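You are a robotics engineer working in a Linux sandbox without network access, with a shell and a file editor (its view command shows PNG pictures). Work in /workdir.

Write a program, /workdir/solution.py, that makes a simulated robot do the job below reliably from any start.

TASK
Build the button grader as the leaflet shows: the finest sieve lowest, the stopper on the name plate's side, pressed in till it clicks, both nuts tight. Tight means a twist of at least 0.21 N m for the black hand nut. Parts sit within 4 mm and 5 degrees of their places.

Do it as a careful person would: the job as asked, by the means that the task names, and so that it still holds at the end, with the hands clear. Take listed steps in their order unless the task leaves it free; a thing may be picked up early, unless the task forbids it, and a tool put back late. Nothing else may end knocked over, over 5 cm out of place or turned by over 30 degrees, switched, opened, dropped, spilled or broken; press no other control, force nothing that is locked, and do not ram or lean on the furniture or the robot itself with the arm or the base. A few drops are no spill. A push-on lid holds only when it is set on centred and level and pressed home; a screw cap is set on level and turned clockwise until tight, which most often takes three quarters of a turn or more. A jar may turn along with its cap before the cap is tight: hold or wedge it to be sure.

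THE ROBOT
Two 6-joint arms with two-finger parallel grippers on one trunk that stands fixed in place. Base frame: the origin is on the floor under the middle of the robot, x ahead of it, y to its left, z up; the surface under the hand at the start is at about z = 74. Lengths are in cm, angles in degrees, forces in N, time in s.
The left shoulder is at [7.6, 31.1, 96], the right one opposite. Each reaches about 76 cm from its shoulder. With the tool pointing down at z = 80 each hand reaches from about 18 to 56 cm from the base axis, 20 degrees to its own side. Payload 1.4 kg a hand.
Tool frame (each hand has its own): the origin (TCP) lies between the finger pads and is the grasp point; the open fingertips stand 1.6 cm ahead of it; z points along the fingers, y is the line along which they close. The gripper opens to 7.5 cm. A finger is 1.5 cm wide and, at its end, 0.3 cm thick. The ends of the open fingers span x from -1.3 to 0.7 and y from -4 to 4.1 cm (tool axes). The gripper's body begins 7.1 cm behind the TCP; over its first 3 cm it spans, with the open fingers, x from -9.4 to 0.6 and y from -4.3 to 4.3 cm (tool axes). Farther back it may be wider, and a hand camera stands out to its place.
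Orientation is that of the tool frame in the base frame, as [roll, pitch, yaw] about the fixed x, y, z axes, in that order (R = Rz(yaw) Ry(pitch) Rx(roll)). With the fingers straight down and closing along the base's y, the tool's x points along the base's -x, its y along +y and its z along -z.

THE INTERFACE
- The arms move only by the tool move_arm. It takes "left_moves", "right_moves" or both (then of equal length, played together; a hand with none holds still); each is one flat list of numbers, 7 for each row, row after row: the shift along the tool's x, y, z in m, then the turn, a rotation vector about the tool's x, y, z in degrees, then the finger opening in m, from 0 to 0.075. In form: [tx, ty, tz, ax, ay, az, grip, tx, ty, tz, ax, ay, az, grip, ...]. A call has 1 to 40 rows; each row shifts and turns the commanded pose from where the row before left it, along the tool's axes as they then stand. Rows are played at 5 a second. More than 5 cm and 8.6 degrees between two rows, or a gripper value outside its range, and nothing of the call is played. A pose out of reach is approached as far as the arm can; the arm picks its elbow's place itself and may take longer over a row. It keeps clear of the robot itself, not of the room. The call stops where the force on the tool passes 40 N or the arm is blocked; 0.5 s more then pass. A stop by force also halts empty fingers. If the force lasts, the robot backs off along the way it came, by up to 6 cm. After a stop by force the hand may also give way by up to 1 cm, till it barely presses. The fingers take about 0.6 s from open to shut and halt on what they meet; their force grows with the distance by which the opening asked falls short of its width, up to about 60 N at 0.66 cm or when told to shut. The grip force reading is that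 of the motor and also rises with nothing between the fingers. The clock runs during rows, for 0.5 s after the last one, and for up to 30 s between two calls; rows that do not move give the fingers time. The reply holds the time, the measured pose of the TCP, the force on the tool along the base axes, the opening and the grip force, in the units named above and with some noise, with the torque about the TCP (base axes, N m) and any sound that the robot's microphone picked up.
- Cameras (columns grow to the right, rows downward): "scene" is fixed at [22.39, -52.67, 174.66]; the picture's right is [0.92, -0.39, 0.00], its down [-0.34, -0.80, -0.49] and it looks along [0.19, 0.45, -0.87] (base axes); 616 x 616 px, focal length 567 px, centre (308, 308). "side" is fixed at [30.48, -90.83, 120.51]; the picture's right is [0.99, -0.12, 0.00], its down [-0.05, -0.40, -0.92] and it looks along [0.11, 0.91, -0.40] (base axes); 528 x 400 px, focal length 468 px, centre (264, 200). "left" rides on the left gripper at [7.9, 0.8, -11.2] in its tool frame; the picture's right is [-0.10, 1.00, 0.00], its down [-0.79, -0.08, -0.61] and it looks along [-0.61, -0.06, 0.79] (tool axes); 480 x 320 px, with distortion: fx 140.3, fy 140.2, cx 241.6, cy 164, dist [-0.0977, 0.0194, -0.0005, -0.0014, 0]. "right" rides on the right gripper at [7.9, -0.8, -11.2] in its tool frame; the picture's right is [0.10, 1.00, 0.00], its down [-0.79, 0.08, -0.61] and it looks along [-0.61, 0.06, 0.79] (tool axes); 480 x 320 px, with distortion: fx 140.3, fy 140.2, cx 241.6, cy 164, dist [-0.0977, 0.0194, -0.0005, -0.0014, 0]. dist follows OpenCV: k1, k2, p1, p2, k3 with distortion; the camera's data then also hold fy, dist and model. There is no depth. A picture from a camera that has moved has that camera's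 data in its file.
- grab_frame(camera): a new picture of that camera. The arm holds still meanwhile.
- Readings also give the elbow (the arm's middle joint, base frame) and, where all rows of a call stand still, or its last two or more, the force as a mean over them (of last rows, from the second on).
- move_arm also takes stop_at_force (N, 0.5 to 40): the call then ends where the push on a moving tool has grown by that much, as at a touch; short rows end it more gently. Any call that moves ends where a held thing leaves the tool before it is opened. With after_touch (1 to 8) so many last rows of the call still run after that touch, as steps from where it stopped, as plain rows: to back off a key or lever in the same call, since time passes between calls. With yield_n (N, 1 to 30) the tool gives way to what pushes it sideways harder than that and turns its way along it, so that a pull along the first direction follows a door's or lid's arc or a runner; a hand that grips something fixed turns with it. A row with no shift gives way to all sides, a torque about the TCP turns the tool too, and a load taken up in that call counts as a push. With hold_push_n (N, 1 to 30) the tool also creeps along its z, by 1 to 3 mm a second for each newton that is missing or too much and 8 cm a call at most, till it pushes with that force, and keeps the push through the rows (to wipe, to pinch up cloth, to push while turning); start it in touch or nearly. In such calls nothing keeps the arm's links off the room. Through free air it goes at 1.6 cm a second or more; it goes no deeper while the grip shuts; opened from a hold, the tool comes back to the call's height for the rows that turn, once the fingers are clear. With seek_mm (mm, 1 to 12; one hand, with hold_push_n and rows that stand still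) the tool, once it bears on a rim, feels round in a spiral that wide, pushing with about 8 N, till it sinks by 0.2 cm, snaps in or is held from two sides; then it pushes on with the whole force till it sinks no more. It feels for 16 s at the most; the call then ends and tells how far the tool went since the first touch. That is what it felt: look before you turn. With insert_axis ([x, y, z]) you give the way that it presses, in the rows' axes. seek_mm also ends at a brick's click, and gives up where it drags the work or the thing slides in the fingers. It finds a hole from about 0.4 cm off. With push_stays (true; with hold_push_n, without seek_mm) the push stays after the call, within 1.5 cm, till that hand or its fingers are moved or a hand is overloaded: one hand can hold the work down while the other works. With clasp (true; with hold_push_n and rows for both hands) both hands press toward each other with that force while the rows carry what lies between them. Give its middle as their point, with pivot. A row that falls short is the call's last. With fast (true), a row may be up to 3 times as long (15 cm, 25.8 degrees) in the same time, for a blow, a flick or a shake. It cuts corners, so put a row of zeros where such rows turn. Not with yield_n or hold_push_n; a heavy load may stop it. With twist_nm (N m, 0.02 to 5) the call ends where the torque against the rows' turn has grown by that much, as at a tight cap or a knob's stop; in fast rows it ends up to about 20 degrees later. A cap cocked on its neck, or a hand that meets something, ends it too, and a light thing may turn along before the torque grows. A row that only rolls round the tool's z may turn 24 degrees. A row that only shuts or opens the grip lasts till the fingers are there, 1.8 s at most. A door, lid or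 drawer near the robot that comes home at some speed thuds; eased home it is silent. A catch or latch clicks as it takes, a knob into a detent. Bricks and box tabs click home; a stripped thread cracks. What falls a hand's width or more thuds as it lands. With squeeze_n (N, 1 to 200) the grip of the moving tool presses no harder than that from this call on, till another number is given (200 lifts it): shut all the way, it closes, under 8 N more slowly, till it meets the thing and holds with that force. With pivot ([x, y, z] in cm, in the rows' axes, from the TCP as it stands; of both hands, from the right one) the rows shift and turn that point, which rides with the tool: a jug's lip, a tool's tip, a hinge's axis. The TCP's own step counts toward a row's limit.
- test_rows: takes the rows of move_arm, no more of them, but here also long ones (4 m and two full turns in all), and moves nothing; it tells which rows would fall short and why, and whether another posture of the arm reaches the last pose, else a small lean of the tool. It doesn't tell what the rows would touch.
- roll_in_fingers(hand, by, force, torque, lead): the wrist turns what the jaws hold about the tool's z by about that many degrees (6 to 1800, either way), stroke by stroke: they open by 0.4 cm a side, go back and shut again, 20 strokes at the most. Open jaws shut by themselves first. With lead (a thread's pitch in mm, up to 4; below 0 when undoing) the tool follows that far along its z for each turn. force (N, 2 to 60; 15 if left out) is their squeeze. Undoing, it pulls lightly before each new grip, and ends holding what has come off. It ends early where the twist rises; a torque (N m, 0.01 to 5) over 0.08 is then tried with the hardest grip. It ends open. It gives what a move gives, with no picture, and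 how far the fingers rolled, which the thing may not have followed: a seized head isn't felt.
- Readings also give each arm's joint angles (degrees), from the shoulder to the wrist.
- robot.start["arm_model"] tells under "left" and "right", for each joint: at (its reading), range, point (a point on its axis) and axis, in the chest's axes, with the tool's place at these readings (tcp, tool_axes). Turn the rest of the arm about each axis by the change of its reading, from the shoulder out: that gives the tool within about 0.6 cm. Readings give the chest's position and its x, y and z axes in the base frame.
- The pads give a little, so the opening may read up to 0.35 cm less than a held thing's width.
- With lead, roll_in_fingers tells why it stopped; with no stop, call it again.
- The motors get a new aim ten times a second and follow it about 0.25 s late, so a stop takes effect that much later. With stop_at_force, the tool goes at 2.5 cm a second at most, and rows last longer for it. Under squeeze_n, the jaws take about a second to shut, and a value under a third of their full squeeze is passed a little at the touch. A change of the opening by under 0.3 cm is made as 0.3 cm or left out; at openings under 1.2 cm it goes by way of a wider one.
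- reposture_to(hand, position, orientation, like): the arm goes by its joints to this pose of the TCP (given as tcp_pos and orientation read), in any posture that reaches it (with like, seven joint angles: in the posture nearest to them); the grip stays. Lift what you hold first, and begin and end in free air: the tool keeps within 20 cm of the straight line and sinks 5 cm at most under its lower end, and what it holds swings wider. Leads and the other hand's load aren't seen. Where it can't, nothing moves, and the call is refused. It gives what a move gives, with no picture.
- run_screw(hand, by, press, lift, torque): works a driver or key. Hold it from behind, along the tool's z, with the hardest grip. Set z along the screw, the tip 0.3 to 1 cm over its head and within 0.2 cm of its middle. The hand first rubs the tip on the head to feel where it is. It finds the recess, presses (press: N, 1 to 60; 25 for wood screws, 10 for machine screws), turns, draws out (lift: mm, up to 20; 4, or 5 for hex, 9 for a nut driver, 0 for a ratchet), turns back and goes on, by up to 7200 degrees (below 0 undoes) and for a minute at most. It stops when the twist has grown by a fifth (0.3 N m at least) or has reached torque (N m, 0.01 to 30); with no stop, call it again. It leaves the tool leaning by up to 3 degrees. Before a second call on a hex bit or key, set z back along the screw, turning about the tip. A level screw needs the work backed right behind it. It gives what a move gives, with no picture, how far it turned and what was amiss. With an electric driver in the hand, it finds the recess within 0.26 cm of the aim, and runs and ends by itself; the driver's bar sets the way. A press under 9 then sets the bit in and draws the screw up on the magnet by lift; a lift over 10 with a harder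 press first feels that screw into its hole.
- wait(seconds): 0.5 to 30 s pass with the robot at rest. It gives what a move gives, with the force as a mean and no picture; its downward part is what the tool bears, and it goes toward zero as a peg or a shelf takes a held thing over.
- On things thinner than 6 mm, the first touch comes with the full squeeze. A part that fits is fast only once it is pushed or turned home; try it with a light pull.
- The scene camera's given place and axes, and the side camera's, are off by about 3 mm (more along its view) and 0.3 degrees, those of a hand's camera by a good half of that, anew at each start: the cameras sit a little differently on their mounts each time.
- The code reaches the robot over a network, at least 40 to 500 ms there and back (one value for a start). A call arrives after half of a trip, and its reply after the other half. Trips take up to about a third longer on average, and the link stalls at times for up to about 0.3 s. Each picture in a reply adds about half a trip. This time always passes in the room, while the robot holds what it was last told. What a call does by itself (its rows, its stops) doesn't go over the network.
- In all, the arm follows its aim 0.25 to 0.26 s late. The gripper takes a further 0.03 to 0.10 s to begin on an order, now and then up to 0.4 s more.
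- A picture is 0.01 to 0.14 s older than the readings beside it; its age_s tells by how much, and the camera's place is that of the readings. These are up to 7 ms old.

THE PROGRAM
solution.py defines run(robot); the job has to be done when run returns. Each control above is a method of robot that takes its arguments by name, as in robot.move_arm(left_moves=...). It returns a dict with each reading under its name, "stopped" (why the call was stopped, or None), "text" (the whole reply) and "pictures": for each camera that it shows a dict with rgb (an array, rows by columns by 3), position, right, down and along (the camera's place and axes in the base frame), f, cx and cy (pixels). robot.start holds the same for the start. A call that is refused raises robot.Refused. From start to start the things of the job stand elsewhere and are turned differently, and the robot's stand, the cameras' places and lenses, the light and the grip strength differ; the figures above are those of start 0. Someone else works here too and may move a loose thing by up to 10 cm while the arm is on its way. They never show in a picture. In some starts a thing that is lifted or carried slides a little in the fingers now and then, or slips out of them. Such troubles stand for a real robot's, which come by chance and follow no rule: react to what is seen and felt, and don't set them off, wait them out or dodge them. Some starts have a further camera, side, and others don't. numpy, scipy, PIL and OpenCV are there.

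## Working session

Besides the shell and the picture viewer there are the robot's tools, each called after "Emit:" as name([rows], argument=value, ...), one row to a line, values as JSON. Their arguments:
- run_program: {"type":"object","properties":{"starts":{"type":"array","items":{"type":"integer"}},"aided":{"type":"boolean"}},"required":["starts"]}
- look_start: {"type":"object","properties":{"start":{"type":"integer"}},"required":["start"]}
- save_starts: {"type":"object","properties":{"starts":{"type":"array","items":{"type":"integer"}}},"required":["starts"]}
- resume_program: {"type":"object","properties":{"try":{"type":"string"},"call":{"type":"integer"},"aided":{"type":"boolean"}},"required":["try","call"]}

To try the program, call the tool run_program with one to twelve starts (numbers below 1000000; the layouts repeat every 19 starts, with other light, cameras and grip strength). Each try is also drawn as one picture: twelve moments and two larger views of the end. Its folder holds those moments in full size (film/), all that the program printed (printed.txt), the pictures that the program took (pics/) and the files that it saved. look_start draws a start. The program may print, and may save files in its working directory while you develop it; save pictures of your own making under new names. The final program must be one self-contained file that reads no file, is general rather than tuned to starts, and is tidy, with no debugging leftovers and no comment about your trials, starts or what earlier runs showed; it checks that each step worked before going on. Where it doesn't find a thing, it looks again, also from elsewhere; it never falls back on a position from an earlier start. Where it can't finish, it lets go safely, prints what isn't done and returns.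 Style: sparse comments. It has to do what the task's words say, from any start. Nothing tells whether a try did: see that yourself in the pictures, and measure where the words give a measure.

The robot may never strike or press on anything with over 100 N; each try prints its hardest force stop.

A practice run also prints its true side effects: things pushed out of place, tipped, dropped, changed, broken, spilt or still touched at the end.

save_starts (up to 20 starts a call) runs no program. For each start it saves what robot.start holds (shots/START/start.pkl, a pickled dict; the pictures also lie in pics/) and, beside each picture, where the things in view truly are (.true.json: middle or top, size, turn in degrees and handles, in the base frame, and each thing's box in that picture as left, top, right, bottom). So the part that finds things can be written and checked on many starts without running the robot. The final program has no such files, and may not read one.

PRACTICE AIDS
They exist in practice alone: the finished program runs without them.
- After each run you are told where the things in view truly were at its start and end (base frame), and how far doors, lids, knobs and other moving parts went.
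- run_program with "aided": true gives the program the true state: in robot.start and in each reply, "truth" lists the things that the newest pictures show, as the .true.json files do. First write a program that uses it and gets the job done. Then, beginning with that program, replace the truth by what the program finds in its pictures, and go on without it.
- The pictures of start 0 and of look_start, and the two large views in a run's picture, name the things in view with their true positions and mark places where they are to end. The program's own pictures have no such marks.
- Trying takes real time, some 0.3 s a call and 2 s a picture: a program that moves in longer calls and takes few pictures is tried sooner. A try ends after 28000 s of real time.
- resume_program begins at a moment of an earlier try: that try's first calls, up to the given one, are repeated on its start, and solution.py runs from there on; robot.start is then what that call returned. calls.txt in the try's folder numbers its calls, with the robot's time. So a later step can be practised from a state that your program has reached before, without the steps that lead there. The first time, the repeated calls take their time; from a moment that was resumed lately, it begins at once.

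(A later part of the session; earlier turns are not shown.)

```bash
cd /workdir; cat src/i_moves.py; cat src/j_parts.py
```

```text
# ---------------------------------------------------------------- moving

# Places of the left hand from which it surveys the table; the right hand's are mirrored.
SURVEY = ((24, 30, 101, 0, 6), (31, 11, 103, -35, 12), (40, 17, 103, -80, 22), (52, 27, 102, -5, 36),
          (40, 40, 101, 75, 16), (33, 50, 99, 15, 8))
REST = (24, 42, 100, 5, 8)
# What errors in x, y, z and about them count for.
EVEN = (1, 1, 0.7, 0.08, 0.08, 0.1)


def mirrored(arm, place):
    return np.r_[place, 0] * (1, arm.side, 1, arm.side, 1, 1)


class Mover:
    def __init__(self, robot):
        self.robot, self.world = robot, World(robot)
        self.arms, self.belief = self.world.arms, self.world.belief

    def play(self, arm, route, free=True, force=(0, 0, 0), **options):
        """Plays a route of joint angles; free says that the hand touches nothing. Returns why it stopped, if it did."""
        before, rows = arm.linkage.q, np.array(arm.rows(route, force), float)
        for some in np.split(rows, range(40, len(rows), 40)):
            moves = {arm.name + "_moves": (some / (100, 100, 100, 1, 1, 1, 100)).ravel().tolist()}
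            reply = self.world.listen(self.robot.move_arm(**moves, **options))
            stopped, touched = reply["stopped"], "leant on" in reply["text"]
            short = re.search(r"out of reach.*?row (\d+)", reply["text"])
            for row in some[:int(short[1])] if short else some:
                arm.command = arm.command @ twist(row[:6])
            if stopped or touched or short:
                break
        arm.read(reply, route)
        self.world.other(arm).read(reply)
        if stopped:
            arm.command = read_pose(reply, arm.name)
        if stopped or touched or short:
            arm.forget()
            arm.adrift = True
        elif free and len(route):
            arm.learn(before)
        if short and len(route) and norm(route[-1] - arm.linkage.q) > 6:
            arm.failed.append(arm.place)
            raise Trouble(f"the {arm.name} hand fell short")
        if touched:
            raise Trouble("an arm touched something")
        if stopped and not ("twist_nm" in options and "torque" in stopped):
            raise Trouble(f"a move was stopped: {stopped}")
        return stopped

    def grip(self, arm, opening, squeeze=200):
        arm.grip = opening
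        self.world.views.clear()
        self.play(arm, [], squeeze_n=squeeze)
        width = opening
        for _ in range(3):
            if abs(arm.width - width) < 0.1:
                break
            width = arm.width
            self.play(arm, [])

    def reach(self, arm, T, within=0.15, weights=EVEN):
        """Goes straight to a pose near by and corrects till the tool is there."""
        if arm.trim(T, weights)[1] > 0.8:
            self.slide(arm, T, 0.4)
        for _ in range(5):
            q, error = arm.trim(T, weights)
            if error < within or np.allclose(q, arm.linkage.q):
                break
            if error > 2.5:
                arm.adrift = True
                raise Trouble(f"the {arm.name} hand is held back")
            self.play(arm, [q])

    def travel(self, arm, T, opening=None):
        """Goes round things to a pose; the fingers take their new opening where they are first clear."""
        load = None if arm.held is None else load_points(arm.held.kind, arm.held.T)
        planner = Planner(self.world, arm)
        route = arm.route(planner.path(coordinates(T), max(arm.width, opening or 0), load), 1.0 if load is None else 0.7)
        if opening is not None:
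            q = np.array([arm.linkage.q] + route)
            gaps = np.min([planner.room(q, width)[0] for width in np.linspace(arm.width, opening, 3)], 0)
            clear = np.argmax(np.minimum(gaps, 1.0))
            if clear:
                self.play(arm, route[:clear])
            arm.grip, route = opening, route[clear:]
        self.play(arm, route)

    def slide(self, arm, T, pace=0.4, free=True):
        self.play(arm, arm.route([coordinates(T)], pace), free)

    def rest(self, arm):
        if norm(arm.place - mirrored(arm, REST)) > 6:
            self.travel(arm, tool_poses(mirrored(arm, REST)))
        if arm.adrift:
            self.anchor(arm)

    def anchor(self, arm):
        """A call that ends early leaves the commanded pose only roughly known; this sets it to where the arm stands."""
        name, now = arm.name, self.world.listen(self.robot.wait(seconds=0.5))
        place, angles, joints = (list(now[f"{name}_{key}"]) for key in ("tcp_pos", "orientation", "joint angles"))
        with contextlib.suppress(self.robot.Refused):
            arm.read(self.world.listen(self.robot.reposture_to(hand=name, position=place, orientation=angles, like=joints)))
            arm.command, arm.adrift = read_pose(now, name), False
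            arm.forget()

    def survey(self):
        world = self.world
        large = [kind for kind in KIT if SHAPES[kind].radius > 3 and kind != "bar"]
        world.look("scene")
        world.search(large, 1)
        for arm in self.arms.values():
            clear = arm.place + (-2, 0, max(0, 101 - arm.place[2]), 0, 0, 0)
            self.play(arm, arm.route([clear, mirrored(arm, SURVEY[0])]))
        for arm in self.arms.values():
            for place in SURVEY:
                self.play(arm, arm.route([mirrored(arm, place)]))
                world.look(arm.name)
                if len(world.things) < 3:
                    world.search(large, 1)
            self.play(arm, arm.route([mirrored(arm, REST)]))
        world.look("scene")
        world.weed(13)
        world.search(KIT, 13)
        for thing in world.all("base") + world.all("lid"):
            world.turn_round(thing, world.recall(13))
        world.map_table()


# ---------------------------------------------------------------- picking and placing

SEATS = [(kind, pose((0, 0, 3.3 + PITCH * k))) for k, kind in enumerate(TRAYS)] \
    + [("lid", pose((0, 0, 18.3))), ("stopper", pose((0, HOLE_Y, 18.85))), ("bar", pose((0, 0, ROD_SHOULDER)))] \
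    + [(kind, pose((s * ROD_X, 0, z))) for kind, z in (("buffer", 22.7), ("nut", 23.7)) for s in (1, -1)]
# Heights over its seat: where a part that is out of line is stopped, and below which it has surely entered.
ENTRY = dict(dict.fromkeys(NESTING, (0.5, 0.25)), stopper=(0.8, 0.6), bar=(3.2, 2.85), buffer=(2.0, 1.65), nut=(1.0, 0.84))
# The gap under a part that counts as seated; the bar rocks on the lid's handle till the nuts are on.
PLAY = dict(dict.fromkeys(NESTING, 0.25), stopper=0.55, bar=0.9, buffer=0.65, nut=0.55)
# Offsets along the hand camera's line of sight, where it judges worst.
PROBES = (0, 0, 0.2, -0.2, 0.4, -0.4)
HOVER = 4.5
PRESS = 27
# Tipped farther back than this, the fingers meet the table with their broad side.
BACKWARD = np.sin(np.radians(33))
CORNERS = np.array([(1, 1), (1, -1), (-1, 1), (-1, -1)])
# How a held thing may give in the fingers, along and about the tool's axes.
SLIDE = np.array([0.1, 0.03, 0.1, 0.3, 1.5, 0.3])
Move = collections.namedtuple("Move", "cost arm pick place")


def spread(thing, shift, lean, turn, height=None):
    return np.array([shift, shift, shift if height is None else height, lean, lean, turn * (thing.shape.radius > 3)])


def seen(support, least=0.3):
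    wanted, got = support
    return got > least * wanted + 1


def gap_under(thing, G):
    """How far the highest part of a thing is over its place."""
    off = inv(G) @ thing.W
    return off[2, 3] + np.abs(off[2, :2]) @ thing.shape.high[:2] * (thing.shape.radius > 3)


def tipped(corner, offset, height, lean):
    """A tray or lid over its seat with one corner of its foot lowest, and shifted toward that corner."""
    pivot, axis = np.r_[4.8 * corner, 0], unit(np.cross(UP, np.r_[corner, 0]))
    return pose(pivot + np.r_[offset * corner, height], rot(lean * axis)) @ pose(-pivot)


def cheapest(options):
    return min((entry[0] for entry in options.values()), default=np.inf)


def best_move(picks, places):
    moves = [Move(picks[key][0] + places[key][0], key[0], picks[key][1], places[key][1]) for key in picks if key in places]
    return min(moves, key=lambda move: move.cost, default=Move(np.inf, None, None, None))


class Handler(Mover):
    def __init__(self, robot):
        super().__init__(robot)
        self.base, self.built, self.came_from = None, [], None

    @property
    def loose(self):
        return [thing for thing in self.world.things if thing.parent is None and thing is not self.base]

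    @property
    def stack(self):
        return [thing for thing in self.built if thing.kind in NESTING]

    def goal(self, kind, seat):
        """A part's seat, shifted toward the middle of the part that it nests in."""
        if not self.stack or kind not in NESTING + ("stopper",):
            return self.base.W @ seat
        T = self.stack[-1].T
        return self.base.W @ flat(*T[:2, 3], 0, 0.6 * yaw_of(T)) @ seat

    def options(self, kind, W, things, rise=HOVER, turning=False, skews=(0,), push=0):
        """The ways in which either hand can hold a thing at W."""
        found = {}
        for arm in self.arms.values():
            planner = Planner(self.world, arm, things, False, push)
            costs = planner.stroke_costs(W, rise) if turning else planner.grasp_costs(kind, W, rise, skews)
            found.update({(arm, family): entry for family, entry in costs.items()})
        return found

    def pick_options(self, thing):
        found = self.options(thing.kind, thing.W, self.others(thing))
        if cheapest(found) > 7 and thing.shape.radius > 3:
            found = self.options(thing.kind, thing.W, self.others(thing), skews=(0, 12, -12, 24, -24))
        return found

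    def seat_options(self, kind, G, things):
        if kind == "stopper":
            things = [Body(thing.W, kind="handle") if thing.kind == "lid" else thing for thing in things]
        push = PRESS * (kind == "stopper" and not self.world.latched)
        return self.options(kind, G, things, ENTRY[kind][0] + 1.0, kind == "nut", push=push)

    def others(self, thing):
        return [other for other in self.world.things if other is not thing]

    def spots(self, thing, things, count):
        """Free places on the table, most of them where both hands reach."""
        planner, random, found = Planner(self.world, self.arms["left"], things, False), np.random.default_rng(len(self.built)), []
        for attempt in range(1500):
            centre = thing.W[:2, 3] if attempt % 3 == 2 else (36, 0)
            W = flat(*random.normal(centre, np.array([7, 12]) * (1 + attempt / 500)), TABLE, random.uniform(0, 360))
            if 22 < W[0, 3] < 62 and planner.clear(thing.kind, W):
                found.append(W)
                if len(found) == count:
                    break
        return found

    def best_detour(self, thing, picks, places, later=(), keep_free=()):
        """The best place at which to set a thing down on its way, with the move that takes it there."""
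        things, best = self.others(thing), (np.inf, None, None)
        for k, W in enumerate(self.spots(thing, things + list(keep_free), 40)):
            here = self.options(thing.kind, W, things + list(later))
            first = best_move(picks, here)
            onward = best_move(here, places).cost if places else cheapest(here)
            cost = first.cost + min(onward, 40 + 0.3 * norm(W[:2, 3] - (36, 0)))
            if cost < best[0]:
                best = (cost, first, W)
            if k >= 12 and best[0] < cheapest(picks) + 12:
                break
        return best

    def sight(self, arm, thing, sigma, *cameras):
        """Measures a thing anew; returns its support."""
        self.belief.loosen(thing, sigma)
        return self.world.look(arm.name, *cameras)[1][thing]

    def forget(self, thing):
        if thing in self.built or thing is self.base and self.built:
            return
        self.world.things.remove(thing)
        if thing is not self.base:
            G = self.goal(*SEATS[len(self.built)])
            self.world.lost[thing.kind] = G if norm((G - thing.W)[:2, 3]) < 1.5 else thing.W

    def lose(self, thing, why):
        self.forget(thing)
        raise Trouble(f"the {thing.kind} {why}")

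    def pick(self, thing, move):
        """Takes a thing, whose axes are first renamed to suit the grasp at its goal."""
        arm, grasp, world = move.arm, move.place, self.world
        approach = askew(grasp.T, move.pick.skew)
        doubt = spread(thing, 0.15, 0.1, 0.6, 0.02) if on_table(thing.W) else spread(thing, 0.5, 2.5, 2.5)
        world.hang(thing, None, thing.W @ move.pick.T @ inv(grasp.T), doubt)
        self.rest(world.other(arm))
        world.views.clear()
        arm.failed.append(coordinates(thing.W @ approach))
        self.travel(arm, over(thing.W @ approach, HOVER), move.pick.opening)
        for height in (2.3, 0):
            support = self.sight(arm, thing, spread(thing, 0.05, 0, 0.2, 0), *["scene"] * (not on_table(thing.W)))
            if not seen(support) or height and on_table(thing.W) and world.has_rival(thing):
                self.lose(thing, "is not where it was")
            self.reach(arm, over(thing.W @ approach, height), 0.12 + 0.04 * height)
        self.grip(arm, 0, 6 if thing.kind == "buffer" else 200)
        if abs(arm.width - grasp.width) > 0.4:
            self.lose(thing, "was not gripped")
        thing.T = thing.W @ approach @ inv(grasp.T)
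        self.sight(arm, thing, np.maximum(spread(thing, 0.15, 0.15, 1.8, 0.015) * (1 + abs(move.pick.skew) / 10), doubt))
        arm.held, self.came_from = thing, thing.W
        world.hang(thing, arm.hand, thing.W, spread(thing, 0.06, 1.0, 0.7))
        arm.failed.pop()
        arm.unsettle(2)
        self.withdraw(arm, HOVER - 0.5)
        self.check_hold(arm)

    def check_hold(self, arm, *cameras, share=1.0):
        """Measures how the held thing lies in the fingers."""
        thing, world = arm.held, self.world
        if arm.width < 0.4:
            arm.held = None
            self.lose(thing, "has slipped out")
        if thing.shape.radius > 3:
            self.belief.loosen(thing, share * SLIDE, about=arm.hand)
        else:
            self.belief.loosen(thing, spread(thing, 0.04 * share ** 2, share, 0, 0.15 * share))
        views, support = world.look(arm.name, *cameras)
        if share == 1 and thing.shape.radius > 3 and not seen(support[thing], 0.6):
            own, twin = Belief(), Body(thing.T, arm.hand, thing.kind)
            own.reset(twin, np.zeros(6))
            own.loosen(twin, 4 * SLIDE, about=arm.hand)
            wanted, got = own.fit(views, [twin], self.others(thing) + [twin, arm.hand], WIDE)[twin]
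            if got > support[thing][1] + 0.2 * wanted:
                thing.T = twin.T
                self.belief.loosen(thing, 2 * SLIDE, about=arm.hand)
                support = self.belief.fit(views, world.things, world.scene, NARROW)
        return support[thing]

    def carry(self, arm, G, height):
        self.travel(arm, raised(G, height) @ inv(arm.held.T))
        self.check_hold(arm, "scene")
        if not seen(sum(self.world.support[thing] for thing in [self.base] + self.built), 0.25):
            self.lose(self.base, "is not where it was")

    def let_go(self, arm, parent):
        thing, arm.held = arm.held, None
        if thing:
            self.world.hang(thing, parent, thing.W, spread(thing, 0.08, 0.6, 0.8))
        self.grip(arm, min(arm.width + 1.7, 7.5))
        arm.unsettle(2)

    def withdraw(self, arm, height=3.2):
        """Draws the hand up, and tips it as far as it must to stay within the joints' range."""
        place = coordinates((over if arm.place[2] < SHELF_TOP else raised)(arm.hand.W, height))
        T = tool_poses(place + np.outer((0, 3, -3, 6, -6, 9, -9, 12), (0, 0, 0, 0, 1, 0)))
        self.slide(arm, T[np.argmax(np.minimum(slack(arm.angles(T)), 0))], 0.5)

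    def set_down(self, arm, W):
        thing = arm.held
        self.travel(arm, raised(W, 3) @ inv(thing.T))
        self.check_hold(arm, "scene")
        self.reach(arm, raised(W, 0.7) @ inv(thing.T), 0.25)
        self.slide(arm, raised(W, -0.15) @ inv(thing.T), 0.2, False)
        self.let_go(arm, None)
        self.world.hang(thing, None, flat(*thing.W[:2, 3], TABLE, yaw_of(thing.W)), spread(thing, 0.2, 0.1, 1.5, 0.02))
        self.withdraw(arm)
        if not seen(self.sight(arm, thing, np.zeros(6))):
            self.lose(thing, "did not stay where it was set down")

    def plan_righting(self, thing):
        """The move that turns a fallen part so far that it tips on toward its foot, or first lays it where that can be done."""
        kind, things, period = thing.kind, self.others(thing), LOOKS[thing.kind][2]
        if lean_of(thing.W) > 135:
            now, then, yaws = 180, 105, range(0, 360, max(period, 15))
        else:
            upward = np.degrees(np.arctan2(-thing.W[2, 0], thing.W[2, 1]))
            now, then, yaws = 90, 40 if kind == "bar" else 22, [period * round(upward / period)]
        spots, ways = self.spots(thing, things, 40), list(itertools.product(self.arms.values(), fallen_grasps(kind, now)))
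        places = np.array([W @ tipped_over(kind, lean) for lean in (then, now) for W in spots]
                          + [thing.W @ flat(0, 0, 0, yaw) for yaw in yaws])
        costs = []
        for arm, grasp in ways:
            T = places @ grasp.T
            cost = grasp.cost + Planner(self.world, arm, things, False).pose_costs(grasp.opening, T, over(T, HOVER))
            costs.append(np.where(T[:, 2, 0] < BACKWARD, cost, np.inf))
        righting, laying, picking = np.split(np.array(costs), (len(spots), 2 * len(spots)), 1)
        onward = 10 + (laying + righting.min(1, keepdims=True, initial=np.inf)).min(0)
        total = picking.min(1, keepdims=True) + np.c_[righting, laying + onward]
        if not np.isfinite(total).any():
            raise Trouble(f"found no way to set the {kind} upright")
        way, place = np.unravel_index(total.argmin(), total.shape)
        arm, grasp = ways[way]
        return Move(0, arm, grasp._replace(T=flat(0, 0, 0, yaws[picking[way].argmin()]) @ grasp.T), grasp), places[place]

    def turn_over(self, thing):
        move, W = self.plan_righting(thing)
        arm = move.arm
        self.pick(thing, move)
        self.travel(arm, raised(W, 3) @ inv(thing.T))
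        self.check_hold(arm, "scene")
        self.reach(arm, raised(W, 0.25) @ inv(thing.T), 0.25)
        self.let_go(arm, None)
        self.slide(arm, arm.hand.W @ pose((0, 0, -3)))
        self.withdraw(arm)
        self.forget(thing)

    def plan_fetch(self, kind, seat, detours=0):
        """The cost of bringing a part to its seat, the part, the first move and, if it goes by the table, the place."""
        parts = [thing for thing in self.loose if thing.kind == kind]
        parts = [thing for thing in parts if not on_table(thing.W)] or parts
        places = self.seat_options(kind, self.goal(kind, seat), self.others(parts[0]))
        picks = {thing: self.pick_options(thing) for thing in parts}
        thing = min(parts, key=lambda part: (best_move(picks[part], places).cost, cheapest(picks[part])))
        move = best_move(picks[thing], places)
        if move.cost > cheapest(picks[thing]) + cheapest(places) + 5 + 4 * detours:
            cost, first, W = self.best_detour(thing, picks[thing], places)
            if cost + 3 < move.cost:
                return cost, thing, first, W
        return move.cost, thing, move, None

    def fetch(self, kind, seat, plan):
        for detours in range(1, 5):
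            _, thing, move, W = plan
            if not move.arm:
                break
            self.pick(thing, move)
            if W is None:
                return move.arm
            self.set_down(move.arm, W)
            plan = self.plan_fetch(kind, seat, detours)
        raise Trouble(f"found no way to bring the {kind} to its seat")

    def wiggle(self, arm, G, radius, turn, rows=24):
        """Leads the held thing round a place in a dying spiral."""
        k = np.arange(rows + 1)
        ways = np.c_[radius * np.cos(0.8 * k), radius * np.sin(0.8 * k), 0 * k, turn * np.sin(1.15 * k)] * (1 - k[:, None] / rows)
        self.play(arm, [arm.angles(G @ flat(*way) @ inv(arm.held.T)) for way in ways], False)

    def middle(self):
        """The middle of the base; once both nuts are on, the point between them, which is seen from as near as the lid."""
        nuts = [thing.T[:2, 3] for thing in self.built if thing.kind == "nut"]
        return np.mean(nuts, 0) if len(nuts) == 2 else np.zeros(2)

    def worst_offset(self, top, seat):
        offsets = np.array([thing.T[:2, 3] for thing in self.stack] + [(inv(self.base.W @ seat) @ top.W)[:2, 3]])
        return max(offsets - self.middle(), key=norm)

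    def centre(self, arm, thing, seat, within=0.26):
        """Works the stack into line by its top part, which the hand grips."""
        for _ in range(3):
            worst = self.worst_offset(thing, seat)
            if norm(worst) < within:
                break
            top = Body(inv(arm.hand.W) @ thing.W, arm.hand, thing.kind)
            for share in (-0.06 * len(self.stack), 0.05):
                G = self.base.W @ flat(*self.middle() + share * np.clip(worst / 0.25, -1, 1), 0) @ seat
                way = unit((G - top.W)[:3, 3] * (1, 1, 0))
                for push in (0.5, 1.5, 3, 4.5, 6):
                    down = 0.7 + 8 * np.clip(gap_under(top, G) - 0.1, 0, 0.3)
                    self.play(arm, [arm.angles(G @ inv(top.T))] * 2, False, push * way - down * UP)
                    if (G - top.W)[:3, 3] @ way < 0.08:
                        break
            self.play(arm, [arm.linkage.q] * 2, False)
            self.measure_stack(arm, 0.15)

    def loosen_stack(self, shift):
        for thing in self.stack:
            self.belief.loosen(thing, spread(thing, shift, 0, 4 * shift, 0))

    def measure_stack(self, arm, shift):
        self.loosen_stack(shift)
        if arm.held:
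            self.check_hold(arm, "scene")
        else:
            self.world.look(arm.name, "scene")

    def nest(self, arm, seat):
        """Dips one corner of a tray or lid into the opening, draws it against both walls, and lays it level."""
        thing = arm.held

        def aim(*tip):
            return self.goal(thing.kind, seat) @ tipped(corner, *tip) @ inv(thing.T)

        self.carry(arm, self.goal(thing.kind, seat), 2.0)
        G, tried = self.goal(thing.kind, seat), np.zeros(4)
        for _ in range(6):
            stages = [np.array([G @ tipped(corner, *tip) @ inv(thing.T) for corner in CORNERS])
                      for tip in ((-0.3, 1.2, 4.5), (0.25, 0.1, 4.5))]
            costs = np.minimum(Planner(self.world, arm).pose_costs(arm.width, *stages), 30)
            k = np.argmin(costs + tried + 5 * CORNERS @ (inv(self.base.W) @ G)[:2, 3])
            corner, tried[k] = CORNERS[k], tried[k] + 3
            for _ in range(3):
                self.reach(arm, aim(-0.35, 1.1, 4.5))
                self.check_hold(arm, "scene", share=0.3)
                if arm.trim(aim(-0.35, 1.1, 4.5), EVEN)[1] < 0.25:
                    break
            self.slide(arm, aim(-0.35, 0.0, 4.5), 0.15, False)
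            way = [aim(*tip) for tip in ((0.25, 0.0, 4.5), (0.25, -0.15, 2), (0.2, -0.25, 0), (0, -0.2, 0))]
            self.play(arm, arm.route(np.repeat(coordinates(np.array(way)), 2, 0), 0.15), False)
            for wiggled in (False, True):
                self.measure_stack(arm, 0.05)
                if gap_under(thing, self.goal(thing.kind, seat)) < 0.3:
                    return self.centre(arm, thing, seat)
                if not wiggled:
                    self.wiggle(arm, raised(self.goal(thing.kind, seat), -0.15), 0.4, 2.5)
            self.slide(arm, raised(arm.hand.W, 1.4), 0.3)
        raise Trouble(f"the {thing.kind} would not go in")

    def enter(self, arm, seat):
        """Lines the held part up in free air and lowers it; where it lands on a rim, feels round and tries close by."""
        thing = arm.held
        blocked, entered = ENTRY[thing.kind]
        weights = (1, 1, 0.4, 0.05, 0.05, 0.16 if thing.kind == "bar" else 0.02)

        def aim(height):
            G = self.goal(thing.kind, seat)
            return shifted(G, probe * unit((G - arm.camera.W)[:3, 3] * (1, 1, 0)) + height * UP)

        self.carry(arm, self.goal(thing.kind, seat), blocked + 1.2)
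        for k, probe in enumerate(PROBES):
            for _ in range(4):
                self.reach(arm, aim(blocked + 0.5) @ inv(thing.T), 0.07, weights)
                self.check_hold(arm, *["scene"] * (k > 0), share=0.3)
                if arm.trim(aim(blocked + 0.5) @ inv(thing.T), weights)[1] < 0.12:
                    break
            q = arm.trim(aim(entered - 0.35) @ inv(thing.T), weights)[0]
            self.play(arm, np.linspace(arm.linkage.q, q, 5)[1:], False)
            for wiggled in (False, True):
                self.check_hold(arm, share=0.3)
                if gap_under(thing, self.goal(thing.kind, seat)) < entered:
                    off = (self.goal(thing.kind, seat) - thing.W)[:3, 3] * (1, 1, 0)
                    thing.T = inv(arm.hand.W) @ shifted(thing.W, off * np.clip(1 - 0.1 / (norm(off) + 1e-6), 0, 1))
                    return
                if not wiggled:
                    self.wiggle(arm, aim(entered - 0.2), 0.3, 1.2)
            self.slide(arm, aim(blocked + 0.9) @ inv(thing.T), 0.3, False)
        raise Trouble(f"the {thing.kind} would not go in")

    def seated(self, thing, seat):
        G = self.goal(thing.kind, seat)
        off = inv(G) @ thing.W
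        turned = thing.shape.radius > 3 and abs(yaw_of(off)) > 3
        return gap_under(thing, G) < PLAY[thing.kind] and norm(off[:2, 3]) < 0.4 and not turned

    def sits(self, arm, thing, seat):
        """Checks a part that was let go, which may have dropped the last bit onto its seat."""
        wanted, got = support = self.sight(arm, thing, spread(thing, 0.03, 0.2, 0.2), "scene")
        if not self.seated(thing, seat):
            W = thing.W
            self.world.hang(thing, self.base, self.goal(thing.kind, seat), spread(thing, 0.2, 1, 1.5))
            support = self.sight(arm, thing, np.zeros(6), "scene")
            if support[1] / (support[0] + 1) < got / (wanted + 1) - 0.02:
                self.world.hang(thing, self.base, W, spread(thing, 0.2, 1, 1.5))
        return seen(support, 0.1 if thing.kind == "buffer" else 0.3) and self.seated(thing, seat)
```

```bash
cd /workdir; cat src/l_job.py; ls runs | tail -30; ls runs/081_start234; cat my/off.py
```

```text
# ---------------------------------------------------------------- the job

THREAD = 0.125
TIGHT = 0.43
IN_LID = inv(dict(SEATS)["lid"]) @ dict(SEATS)["stopper"]


class Builder(Hauler):
    def __init__(self, robot):
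        super().__init__(robot)
        self.finished, self.begun, self.setbacks = False, None, 0

    def tie(self, stopper):
        """A stopper that has clicked goes with the lid."""
        lid = self.stack[-1]
        self.world.hang(stopper, lid, lid.W @ IN_LID, spread(stopper, 0.03, 0, 0))

    def press(self, arm, T):
        """Pushes down on the stopper ever harder, till it clicks."""
        q = arm.angles(T)
        for push in range(3, 37, 3):
            self.play(arm, [q] * 2, False, -push * UP)
            if self.world.latched:
                break
        self.play(arm, [q] * (push // 3 + 2), False)

    def press_held(self, arm, seat):
        stopper = arm.held
        self.play(arm, [arm.angles(self.goal("stopper", seat) @ inv(stopper.T))] * 3, False, -3 * UP)
        self.check_hold(arm, share=0.3)
        self.press(arm, self.goal("stopper", seat) @ inv(stopper.T))
        if self.world.latched:
            arm.held = None
            self.tie(stopper)
            self.measure_stack(arm, 0.1)
            self.centre(arm, stopper, seat)

    def press_with_tips(self, stopper, seat):
        tips = raised(np.array([grasp.T for grasp in grasps("stopper")]), 1.15)
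        T = self.goal("stopper", seat) @ tips
        costs = {arm: Planner(self.world, arm, self.others(stopper), False, PRESS).pose_costs(0.5, raised(T, 0.3), raised(T, 2.5))
                 for arm in self.arms.values()}
        arm = min(costs, key=lambda arm: costs[arm].min())
        k = costs[arm].argmin()
        if np.isinf(costs[arm][k]):
            raise Trouble("no hand reaches the stopper")
        arm.failed.append(coordinates(T[k]))
        self.rest(self.world.other(arm))
        self.travel(arm, raised(T[k], 2.5), 0.5)
        self.sight(arm, stopper, spread(stopper, 0.05, 0.5, 0))
        T = self.goal("stopper", seat) @ tips[k]
        self.reach(arm, raised(T, 0.6))
        self.press(arm, T)
        self.withdraw(arm)
        return arm

    def turn(self, arm, nut, grasp, start, end, step=7, sink=0.0, free=False, **options):
        angles = np.linspace(start, end, int(abs(end - start) / step) + 2)[1:]
        return self.play(arm, [arm.angles(raised(nut.W, -sink) @ flat(0, 0, 0, a) @ grasp) for a in angles], free, **options)

    def start_nut(self, arm, seat):
        """Turns the nut that the hand holds on its rod as far as the wrist goes."""
        nut, G = arm.held, self.goal("nut", seat)
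        held = inv(nut.T)
        T = G @ flat(0, 0, gap_under(nut, G), yaw_of(inv(G) @ nut.W))
        for sweep in range(0, 120, 10):
            if slack(arm.angles(T @ flat(0, 0, 0, -sweep - 10) @ held)) < 3:
                break
        self.turn(arm, Body(T), held, 0, -sweep, 5, 0.25)

    def wind(self, arm, nut, grasp, at, end):
        """Turns on in small steps while the nut resists; returns the angle reached and whether the nut is tight."""
        twists = [0.3, 0.3]
        while at > end - 4 and max(twists[-3:]) > 0.2:
            self.turn(arm, nut, grasp, at, at - 3, 1.5)
            at -= 3
            twists.append(arm.torque[2])
            if np.mean(twists[-2:]) > TIGHT and len(twists) > 3:
                return at, True
        return at, False

    def run_down(self, nut, seat):
        """Screws a nut down stroke by stroke and tightens it."""
        G = self.goal("nut", seat)
        self.world.hang(nut, self.base, G @ flat(0, 0, gap_under(nut, G)), spread(nut, 0.03, 0.3, 0, 0.06))
        strokes = self.options("nut", nut.W, self.others(nut), 0.3, True)
        if not strokes:
            raise Trouble("no hand can turn the nut")
        (arm, _), (_, grasp, sweep) = min(strokes.items(), key=lambda item: item[1][0])
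        self.rest(self.world.other(arm))
        self.travel(arm, raised(nut.W @ grasp.T, 2), 4.4)
        for stroke in range(int(3600 / sweep)):
            if stroke % 4 == 0:
                self.belief.loosen(self.base, spread(self.base, 0.03, 0, 0.15, 0))
                if not seen(self.sight(arm, nut, spread(nut, 0, 0, 0, 0.04))):
                    self.lose(nut, "is not on its rod")
            self.reach(arm, nut.W @ grasp.T, 0.22)
            arm.grip = 0
            stopped = self.turn(arm, nut, grasp.T, 0, -sweep, sink=0.1, twist_nm=0.25)
            at, tight = float(np.clip(wrap(yaw_of(inv(nut.W) @ arm.hand.W @ inv(grasp.T))), -sweep, 0)), False
            if stopped or arm.torque[2] > 0.25:
                at, tight = self.wind(arm, nut, grasp.T, at, -sweep)
                self.turn(arm, nut, grasp.T, at, at + 2)
            nut.T = raised(nut.T, THREAD * at / 360)
            if tight:
                self.grip(arm, 4.4)
                self.withdraw(arm, 2)
                return arm
            arm.grip = 4.4
            self.turn(arm, nut, grasp.T, at, 0, free=True)
        raise Trouble("the nut did not come tight")

    def put_in(self, kind, seat):
        plan = self.plan_fetch(kind, seat)
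        if kind in TRAYS and on_table(plan[1].W) and (plan[0] > 12 or self.setbacks > 2):
            self.rake(plan[1])
            self.find(kind)
            self.draw_near()
            plan = self.plan_fetch(kind, seat)
        arm = self.fetch(kind, seat, plan)
        thing = arm.held
        (self.nest if kind in NESTING else self.enter)(arm, seat)
        self.begun = thing
        if kind == "nut":
            self.start_nut(arm, seat)
        elif kind == "stopper":
            self.press_held(arm, seat)
        elif kind in ("bar", "buffer"):
            self.play(arm, arm.route([coordinates(raised(self.goal(kind, seat), -0.1) @ inv(thing.T))], 0.3), False, -2 * UP)
            self.play(arm, [arm.linkage.q], False)
            self.check_hold(arm, share=0.5)
        self.let_go(arm, self.base)
        self.withdraw(arm)
        return arm

    def install(self, kind, seat):
        """Puts the next part in, or goes on with one that is already there, and checks it."""
        arm = self.arms["left"] if self.begun else self.put_in(kind, seat)
        thing = self.begun
        if kind == "nut":
            arm = self.run_down(thing, seat)
        elif kind == "stopper" and not self.world.latched:
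            arm = self.press_with_tips(thing, seat)
        sits = self.sits(arm, thing, seat)
        if not (self.world.latched if kind == "stopper" else sits):
            if kind != "nut":
                self.begun = None
                self.world.hang(thing, None, thing.W, spread(thing, 0.1, 1, 1))
            raise Trouble(f"the {kind} does not sit in its place")
        self.begun = None
        self.built.append(thing)

    def true_up(self):
        """Looks whether the stack has crept, and works it back into line by the stopper."""
        stopper, seat = self.world.all("stopper")[0], dict(SEATS)["stopper"]
        if not self.world.latched:
            self.press_with_tips(stopper, seat)
        self.tie(stopper)
        for lift in (0, 3, 6):
            places = self.seat_options("stopper", raised(stopper.W, lift), self.others(stopper))
            _, arm, _, grasp = best_move(places, places)
            if arm:
                break
        else:
            raise Trouble("no hand comes near the stopper")
        self.rest(self.world.other(arm))
        self.travel(arm, raised(stopper.W @ grasp.T, 1.8 + lift), grasp.opening)
        for allowed in (0.24, 0.28, 0.32, 0.37):
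            self.measure_stack(arm, 0.15)
            if not self.world.latched:
                raise Trouble("the stopper has come loose")
            if norm(self.worst_offset(stopper, seat)) < allowed:
                return
            if lift:
                continue
            self.reach(arm, stopper.W @ grasp.T, 0.12)
            self.grip(arm, 0, 15)
            if abs(arm.width - grasp.width) > 0.4:
                raise Trouble("the stopper was not gripped")
            self.measure_stack(arm, 0.1)
            self.centre(arm, stopper, seat, 0.2)
            self.let_go(arm, None)
            self.withdraw(arm, 1.8)
        raise Trouble("the stack stands out of line")

    def find(self, kind):
        """Looks for all missing things, and for one of this kind from ever more places."""
        world = self.world

        def found():
            return any(thing not in self.built for thing in world.all(kind))

        if len(world.things) < sum(KIT.values()):
            world.look("scene", *HANDS)
            world.search(KIT, 8, 1.4)
        lookouts = [(arm, mirrored(arm, place)) for place in SURVEY for arm in self.arms.values()]
        lookouts.sort(key=lambda entry: norm(entry[1][:2] + (8, 0) - world.lost.get(kind, flat(40, 0, 0))[:2, 3]))
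        for k, (arm, place) in enumerate(lookouts):
            if found():
                return
            with contextlib.suppress(NoWay):
                self.rest(world.other(arm))
                self.travel(arm, tool_poses(place))
                world.look(arm.name, *["scene"] * (k % 3 == 2))
                world.search([kind], 12, max(1.3 - 0.1 * k, 1))
        if not found():
            raise Trouble(f"cannot find the {kind}")

    def look_closer(self, thing):
        """Looks at a part from low down and from close above, where its head can be told from its foot."""
        W = flat(*apply(thing.W, thing.shape.middle)[:2], TABLE + 3)
        options = self.options("stopper", W, self.others(thing))
        self.world.views.clear()
        self.world.look("scene")
        for tilts in (range(30, 45), range(-30, 15)):
            some = {(arm, tilt): entry for (arm, tilt), entry in options.items() if tilt in tilts}
            _, arm, _, grasp = best_move(some, some)
            if arm:
                with contextlib.suppress(NoWay):
                    self.rest(self.world.other(arm))
                    self.travel(arm, W @ grasp.T, grasp.opening)
                    self.world.look(arm.name)
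        if thing.shape.radius < 3:
            self.world.settle(thing)
        else:
            self.forget(thing)
            self.find(thing.kind)

    def stand_up(self, kind):
        """Turns a part that has been knocked over back onto its foot; a stopper that has moved may stand on its head."""
        for _ in range(5):
            moved = kind == "stopper" and kind in self.world.lost
            for thing in self.loose:
                if thing.kind == kind and (fallen(thing.W) or moved and (on_table(thing.W) or fallen(thing.W, 15))):
                    self.look_closer(thing)
            things = [thing for thing in self.loose if thing.kind == kind and fallen(thing.W)]
            if not things:
                return
            print(f"The {kind} has fallen over.")
            self.turn_over(things[0])
            self.find(kind)
        raise Trouble(f"the {kind} would not stand up")

    def put_back(self, arm):
        thing = arm.held
        self.withdraw(arm, 4 if arm.place[2] > TABLE + 8 else 1)
        spots = self.spots(thing, self.others(thing), 60)
        T = np.reshape(spots, (-1, 4, 4)) @ inv(thing.T)
        costs = Planner(self.world, arm).pose_costs(arm.width + 1.7, T, over(T, 3))
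        if np.isfinite(costs).any():
            with contextlib.suppress(NoWay):
                return self.set_down(arm, spots[costs.argmin()])
        self.set_down(arm, self.came_from)

    def recover(self):
        """Empties the hands and draws them back; what slipped out of them is looked for anew."""
        for arm in self.arms.values():
            if arm.held and arm.width < 0.4:
                self.forget(arm.held)
                arm.held = None
            if arm.held in self.built + [self.begun] and arm.held:
                self.let_go(arm, self.base)
            elif arm.held:
                self.put_back(arm)
            elif arm.grip == 0:
                self.grip(arm, min(arm.width + 2, 7.5))
        for arm in self.arms.values():
            if norm(arm.place - mirrored(arm, REST)) > 6:
                self.withdraw(arm, 3 if self.setbacks < 3 else 1)
                self.world.look(arm.name)
                self.rest(arm)

    def step(self):
        for arm in self.arms.values():
            if arm.adrift:
                self.rest(arm)
        if len(self.built) == len(SEATS):
            self.true_up()
            self.finished = True
            return
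        kind, seat = SEATS[len(self.built)]
        if not self.world.all("base"):
            self.find("base")
        self.base = self.world.all("base")[0]
        self.find(kind)
        if kind not in NESTING:
            self.stand_up(kind)
        if self.begun not in self.world.things:
            self.begun = None
        for thing in self.loose:
            if thing.kind == kind and not self.begun and self.seated(thing, raised(seat, 0.3 * (kind == "nut"))):
                self.begun = thing
                self.world.hang(thing, self.base, thing.W, spread(thing, 0.2, 1, 1.5))
        if kind == "lid" and not self.begun:
            self.draw_near()
        self.install(kind, seat)

    def build(self):
        self.survey()
        while not self.finished:
            try:
                if self.setbacks:
                    self.recover()
                self.step()
                self.setbacks = 0
            except Trouble as trouble:
                print("Setback:", trouble)
                self.setbacks += 1
                if self.setbacks > 5:
                    raise
        for arm in self.arms.values():
            self.rest(arm)

    def give_up(self, why):
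        print("Stopped:", why)
        left = [kind for kind, _ in SEATS[len(self.built):]]
        print("Not done:", "fitting " + ", ".join(left) if left else "the last check of the stack")
        for _ in range(3):
            with contextlib.suppress(Trouble, self.robot.Refused):
                return self.recover()


def run(robot):
    builder = Builder(robot)
    try:
        builder.build()
        print("The button grader is built.")
    except Exception as why:
        builder.give_up(why)
074_start220
075_start216
076_start216
077_start216
078_start221
078_start222
078_start223
078_start224
078_start225
078_start226
078_start227
078_start228
078_start229
078_start230
078_start231
078_start232
079_start221
080_start233
080_start234
080_start235
080_start236
080_start237
080_start238
080_start239
080_start240
080_start241
080_start242
080_start243
080_start244
081_start234
calls.txt
cen315.pkl
cen344.pkl
cen391.pkl
cen428.pkl
cen461.pkl
cen502.pkl
cen544.pkl
cen80.pkl
film
film.png
in10.pkl
in11.pkl
in12.pkl
in7.pkl
in8.pkl
in9.pkl
log.txt
o0032_left.jpg
o0034_left.jpg
o0043_left.jpg
o0047_left.jpg
o0053_left.jpg
o0053_right.jpg
o0053_scene.jpg
o0055_left.jpg
o0057_left.jpg
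o0061_left.jpg
o0063_left.jpg
o0066_left.jpg
o0066_scene.jpg
o0072_left.jpg
o0072_scene.jpg
o0076_left.jpg
o0076_scene.jpg
o0080_left.jpg
o0080_scene.jpg
o0084_left.jpg
o0084_scene.jpg
o0087_left.jpg
o0094_left.jpg
o0101_left.jpg
o0103_left.jpg
o0107_left.jpg
o0107_scene.jpg
o0113_left.jpg
o0116_left.jpg
o0119_left.jpg
o0124_left.jpg
o0126_left.jpg
o0129_left.jpg
o0129_scene.jpg
o0134_left.jpg
o0137_right.jpg
o0141_right.jpg
o0147_right.jpg
o0149_right.jpg
o0152_right.jpg
o0152_scene.jpg
o0157_right.jpg
o0160_left.jpg
o0169_left.jpg
o0169_scene.jpg
o0172_left.jpg
o0172_scene.jpg
o0175_left.jpg
o0175_scene.jpg
o0178_left.jpg
o0178_scene.jpg
o0183_left.jpg
o0183_scene.jpg
o0185_left.jpg
o0193_left.jpg
o0193_scene.jpg
o0196_left.jpg
o0196_scene.jpg
o0199_left.jpg
o0199_scene.jpg
o0202_left.jpg
o0202_scene.jpg
o0207_left.jpg
o0207_scene.jpg
o0209_left.jpg
o0216_left.jpg
o0216_scene.jpg
o0219_left.jpg
o0219_scene.jpg
o0222_left.jpg
o0222_scene.jpg
o0225_left.jpg
o0225_scene.jpg
o0230_left.jpg
o0230_scene.jpg
o0232_left.jpg
o0239_left.jpg
o0239_scene.jpg
o0242_left.jpg
o0242_scene.jpg
o0245_left.jpg
o0245_scene.jpg
o0248_left.jpg
o0248_scene.jpg
o0253_left.jpg
o0253_scene.jpg
o0256_right.jpg
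o0264_right.jpg
o0264_scene.jpg
o0267_right.jpg
o0267_scene.jpg
o0270_right.jpg
o0270_scene.jpg
o0273_right.jpg
o0273_scene.jpg
o0278_right.jpg
o0278_scene.jpg
o0280_right.jpg
o0286_right.jpg
o0290_right.jpg
o0292_right.jpg
o0295_right.jpg
o0295_scene.jpg
o0298_right.jpg
o0298_scene.jpg
o0302_right.jpg
o0302_scene.jpg
o0305_right.jpg
o0305_scene.jpg
o0311_right.jpg
o0311_scene.jpg
o0315_right.jpg
o0315_scene.jpg
o0319_right.jpg
o0319_scene.jpg
o0322_left.jpg
o0324_left.jpg
o0331_left.jpg
o0333_left.jpg
o0337_left.jpg
o0337_scene.jpg
o0340_left.jpg
o0340_scene.jpg
o0344_left.jpg
o0344_scene.jpg
o0348_left.jpg
o0348_scene.jpg
o0351_right.jpg
o0353_right.jpg
o0359_right.jpg
o0363_right.jpg
o0369_left.jpg
o0369_right.jpg
o0369_scene.jpg
o0371_right.jpg
o0373_right.jpg
o0378_right.jpg
o0380_right.jpg
o0384_right.jpg
o0384_scene.jpg
o0387_right.jpg
o0387_scene.jpg
o0391_right.jpg
o0391_scene.jpg
o0395_right.jpg
o0395_scene.jpg
o0398_left.jpg
o0400_left.jpg
o0405_left.jpg
o0407_left.jpg
o0411_left.jpg
o0411_scene.jpg
o0418_left.jpg
o0418_scene.jpg
o0421_left.jpg
o0421_scene.jpg
o0425_left.jpg
o0425_scene.jpg
o0428_left.jpg
o0428_scene.jpg
o0432_left.jpg
o0432_scene.jpg
o0435_left.jpg
o0440_left.jpg
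o0444_left.jpg
o0446_left.jpg
o0450_left.jpg
o0450_scene.jpg
o0457_left.jpg
o0457_scene.jpg
o0461_left.jpg
o0461_scene.jpg
o0465_left.jpg
o0465_scene.jpg
o0468_left.jpg
o0472_left.jpg
o0479_left.jpg
o0481_left.jpg
o0485_left.jpg
o0485_scene.jpg
o0492_left.jpg
o0492_scene.jpg
o0495_left.jpg
o0495_scene.jpg
o0498_left.jpg
o0498_scene.jpg
o0502_left.jpg
o0502_scene.jpg
o0506_left.jpg
o0506_scene.jpg
o0509_right.jpg
o0512_right.jpg
o0516_right.jpg
o0518_right.jpg
o0521_right.jpg
o0521_scene.jpg
o0527_right.jpg
o0529_right.jpg
o0531_right.jpg
o0533_right.jpg
o0544_right.jpg
o0544_scene.jpg
o0548_right.jpg
o0548_scene.jpg
o0551_left.jpg
o0555_left.jpg
o0561_left.jpg
o0563_left.jpg
o0566_left.jpg
o0566_scene.jpg
o0571_left.jpg
o0575_right.jpg
o0578_right.jpg
o0582_right.jpg
o0584_right.jpg
o0587_right.jpg
o0587_scene.jpg
o0590_right.jpg
o0592_right.jpg
o0595_right.jpg
o0599_right.jpg
o0599_scene.jpg
o0601_right.jpg
o0603_right.jpg
o0609_right.jpg
o0611_right.jpg
o0615_right.jpg
o0615_scene.jpg
o0621_right.jpg
o0623_right.jpg
o0625_right.jpg
o0633_right.jpg
o0633_scene.jpg
o0635_right.jpg
o0637_right.jpg
o0640_right.jpg
o0644_right.jpg
o0644_scene.jpg
o0646_right.jpg
o0649_right.jpg
o0653_right.jpg
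o0655_right.jpg
o0658_right.jpg
o0658_scene.jpg
o0664_right.jpg
o0669_right.jpg
o0675_right.jpg
o0677_right.jpg
o0679_right.jpg
o0682_right.jpg
o0686_right.jpg
o0686_scene.jpg
o0690_left.jpg
o0695_left.jpg
o0699_left.jpg
o0701_left.jpg
o0705_left.jpg
o0705_scene.jpg
o0710_left.jpg
o0713_left.jpg
o0715_left.jpg
o0720_left.jpg
o0730_left.jpg
o0740_left.jpg
o0749_left.jpg
o0758_left.jpg
o0767_left.jpg
o0790_left.jpg
o0790_scene.jpg
o0795_right.jpg
o0797_right.jpg
o0801_right.jpg
o0803_right.jpg
o0806_right.jpg
o0806_scene.jpg
o0812_right.jpg
o0814_right.jpg
o0819_right.jpg
o0829_right.jpg
o0839_right.jpg
o0848_right.jpg
o0862_right.jpg
o0878_right.jpg
o0878_scene.jpg
o0884_right.jpg
o0884_scene.jpg
pics
printed.txt
rake84.pkl
rec360.pkl
rec44.pkl
solution.py
step0.pkl
step0_1.pkl
step1.pkl
step10.pkl
step11.pkl
step12.pkl
step13.pkl
step2.pkl
step3.pkl
step3_1.pkl
step4.pkl
step5.pkl
step6.pkl
step7.pkl
step8.pkl
step9.pkl
import pickle,time,sys,glob,json
for f in sorted(glob.glob('/workdir/src/*.py')): exec(compile(open(f).read(),f,'exec'))
np.set_printoptions(precision=2,suppress=True,linewidth=170)
NAME={'grader base':'base','white catch pan':'white','wooden lid':'lid','cross bar':'bar','rubber buffer':'buffer','orange stopper':'stopper','black hand nut':'nut'}
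def true_things(truths):
    o={}
    for truth in truths:
      for t in truth:
        k=NAME.get(t['name'],t['name'].split()[0])
        if k in SHAPES and 'box' not in t['name']: o[(k,tuple(t['centre']))]=Body(flat(*t['centre'][:2],TABLE,t['yaw']),None,k)
    return list(o.values())
def draw(e,k=2):
    im=cv2.resize(e.view.rgb[:,:,::-1].astype(np.uint8),None,fx=k,fy=k,interpolation=cv2.INTER_CUBIC)
    if len(e.owner):
      W=np.array([b.W for b in e.bodies])[e.owner];uv=e.view.project(np.einsum('nij,nj->ni',W[:,:3,:3],e.local)+W[:,:3,3])
      for u,h in zip(uv,e.match):
        cv2.circle(im,tuple(int(round(((x+.5)*k-.5)*16)) for x in u),12,(0,255,0) if h>.5 else (0,255,255) if h>.15 else (0,0,255),-1,cv2.LINE_AA,4)
    return im
def load(k,run='007'): return pickle.load(open('/workdir/runs/%s_start%d/log.pkl'%(run,k),'rb'))
def truth_builder(k):
    class Rb: start=pickle.load(open('/workdir/shots/%d/start.pkl'%k,'rb'))
    m=Builder(Rb);w=m.world;tr=[json.load(open(f)) for f in glob.glob('/workdir/shots/%d/pics/*.true.json'%k)]
    w.things=true_things([t if isinstance(t,list) else t['things'] for t in tr])
    for b in w.things: w.belief.reset(b,FLAT)
    m.base=w.all('base')[0]
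    return m
def load_state(path):
    class U(pickle.Unpickler):
        def persistent_load(s,p): return SHAPES[p[1]] if p[0]=='shape' else globals()[p[1]]
    m=object.__new__(Builder);n,d=U(open(path,'rb')).load();m.__dict__.update(d)
    for a in m.arms.values(): a.__dict__.setdefault("failed",[]);a.__dict__.setdefault("trail",np.zeros((0,6)));a.__dict__.setdefault("adrift",False)
    return m
def xy(T): return np.r_[T[:2,3],yaw_of(T)].round(1)
from PIL import Image
def picture(run,call,cam):
    calls=[int(l.split()[0]) for l in open('/workdir/runs/%s/calls.txt'%run) if 'grab_frame' in l]
    files=sorted((f for f in glob.glob('/workdir/runs/%s/pics/*.png'%run) if '/000_' not in f),key=lambda f:int(f.split('/')[-1].split('_')[0]))
    f=files[calls.index(call)][:-4];assert f.endswith(cam),f
    p=json.load(open(f+'.json'));p['rgb']=np.array(Image.open(f+'.png').convert('RGB'));return p
def put_arm(m,run,call,cam,width=None):
    """sets the arm to where it stood for that picture"""
    a=m.arms[cam];C=pose((7.9,0.8*a.side,-11.2),np.eye(3))
    st=pickle.load(open('/workdir/shots/0/start.pkl','rb'));C=inv(read_pose(st,cam))@camera_pose(st['pictures'][cam])
    T=camera_pose(picture(run,call,cam))@inv(C)
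    a.read({cam+'_tcp_pos':T[:3,3],cam+'_orientation':Rotation.from_matrix(T[:3,:3]).as_euler('xyz',degrees=True),cam+'_gripper_width':width or a.width,cam+'_torque':[0,0,0]})
def fake_look(m,run,call,cam,width=None):
    if cam in m.arms: put_arm(m,run,call,cam,width)
    class R:
        def grab_frame(camera): return {'pictures':{cam:picture(run,call,cam)}}
    m.world.robot=R
    return m.world.look(cam)
def frames_of(run):
    calls=[int(l.split()[0]) for l in open('/workdir/runs/%s/calls.txt'%run) if 'grab_frame' in l]
    files=sorted((f for f in glob.glob('/workdir/runs/%s/pics/*.png'%run) if '/000_' not in f),key=lambda f:int(f.split('/')[-1].split('_')[0]))
    return [(c,f.split('_')[-1][:-4]) for c,f in zip(calls,files)]
```

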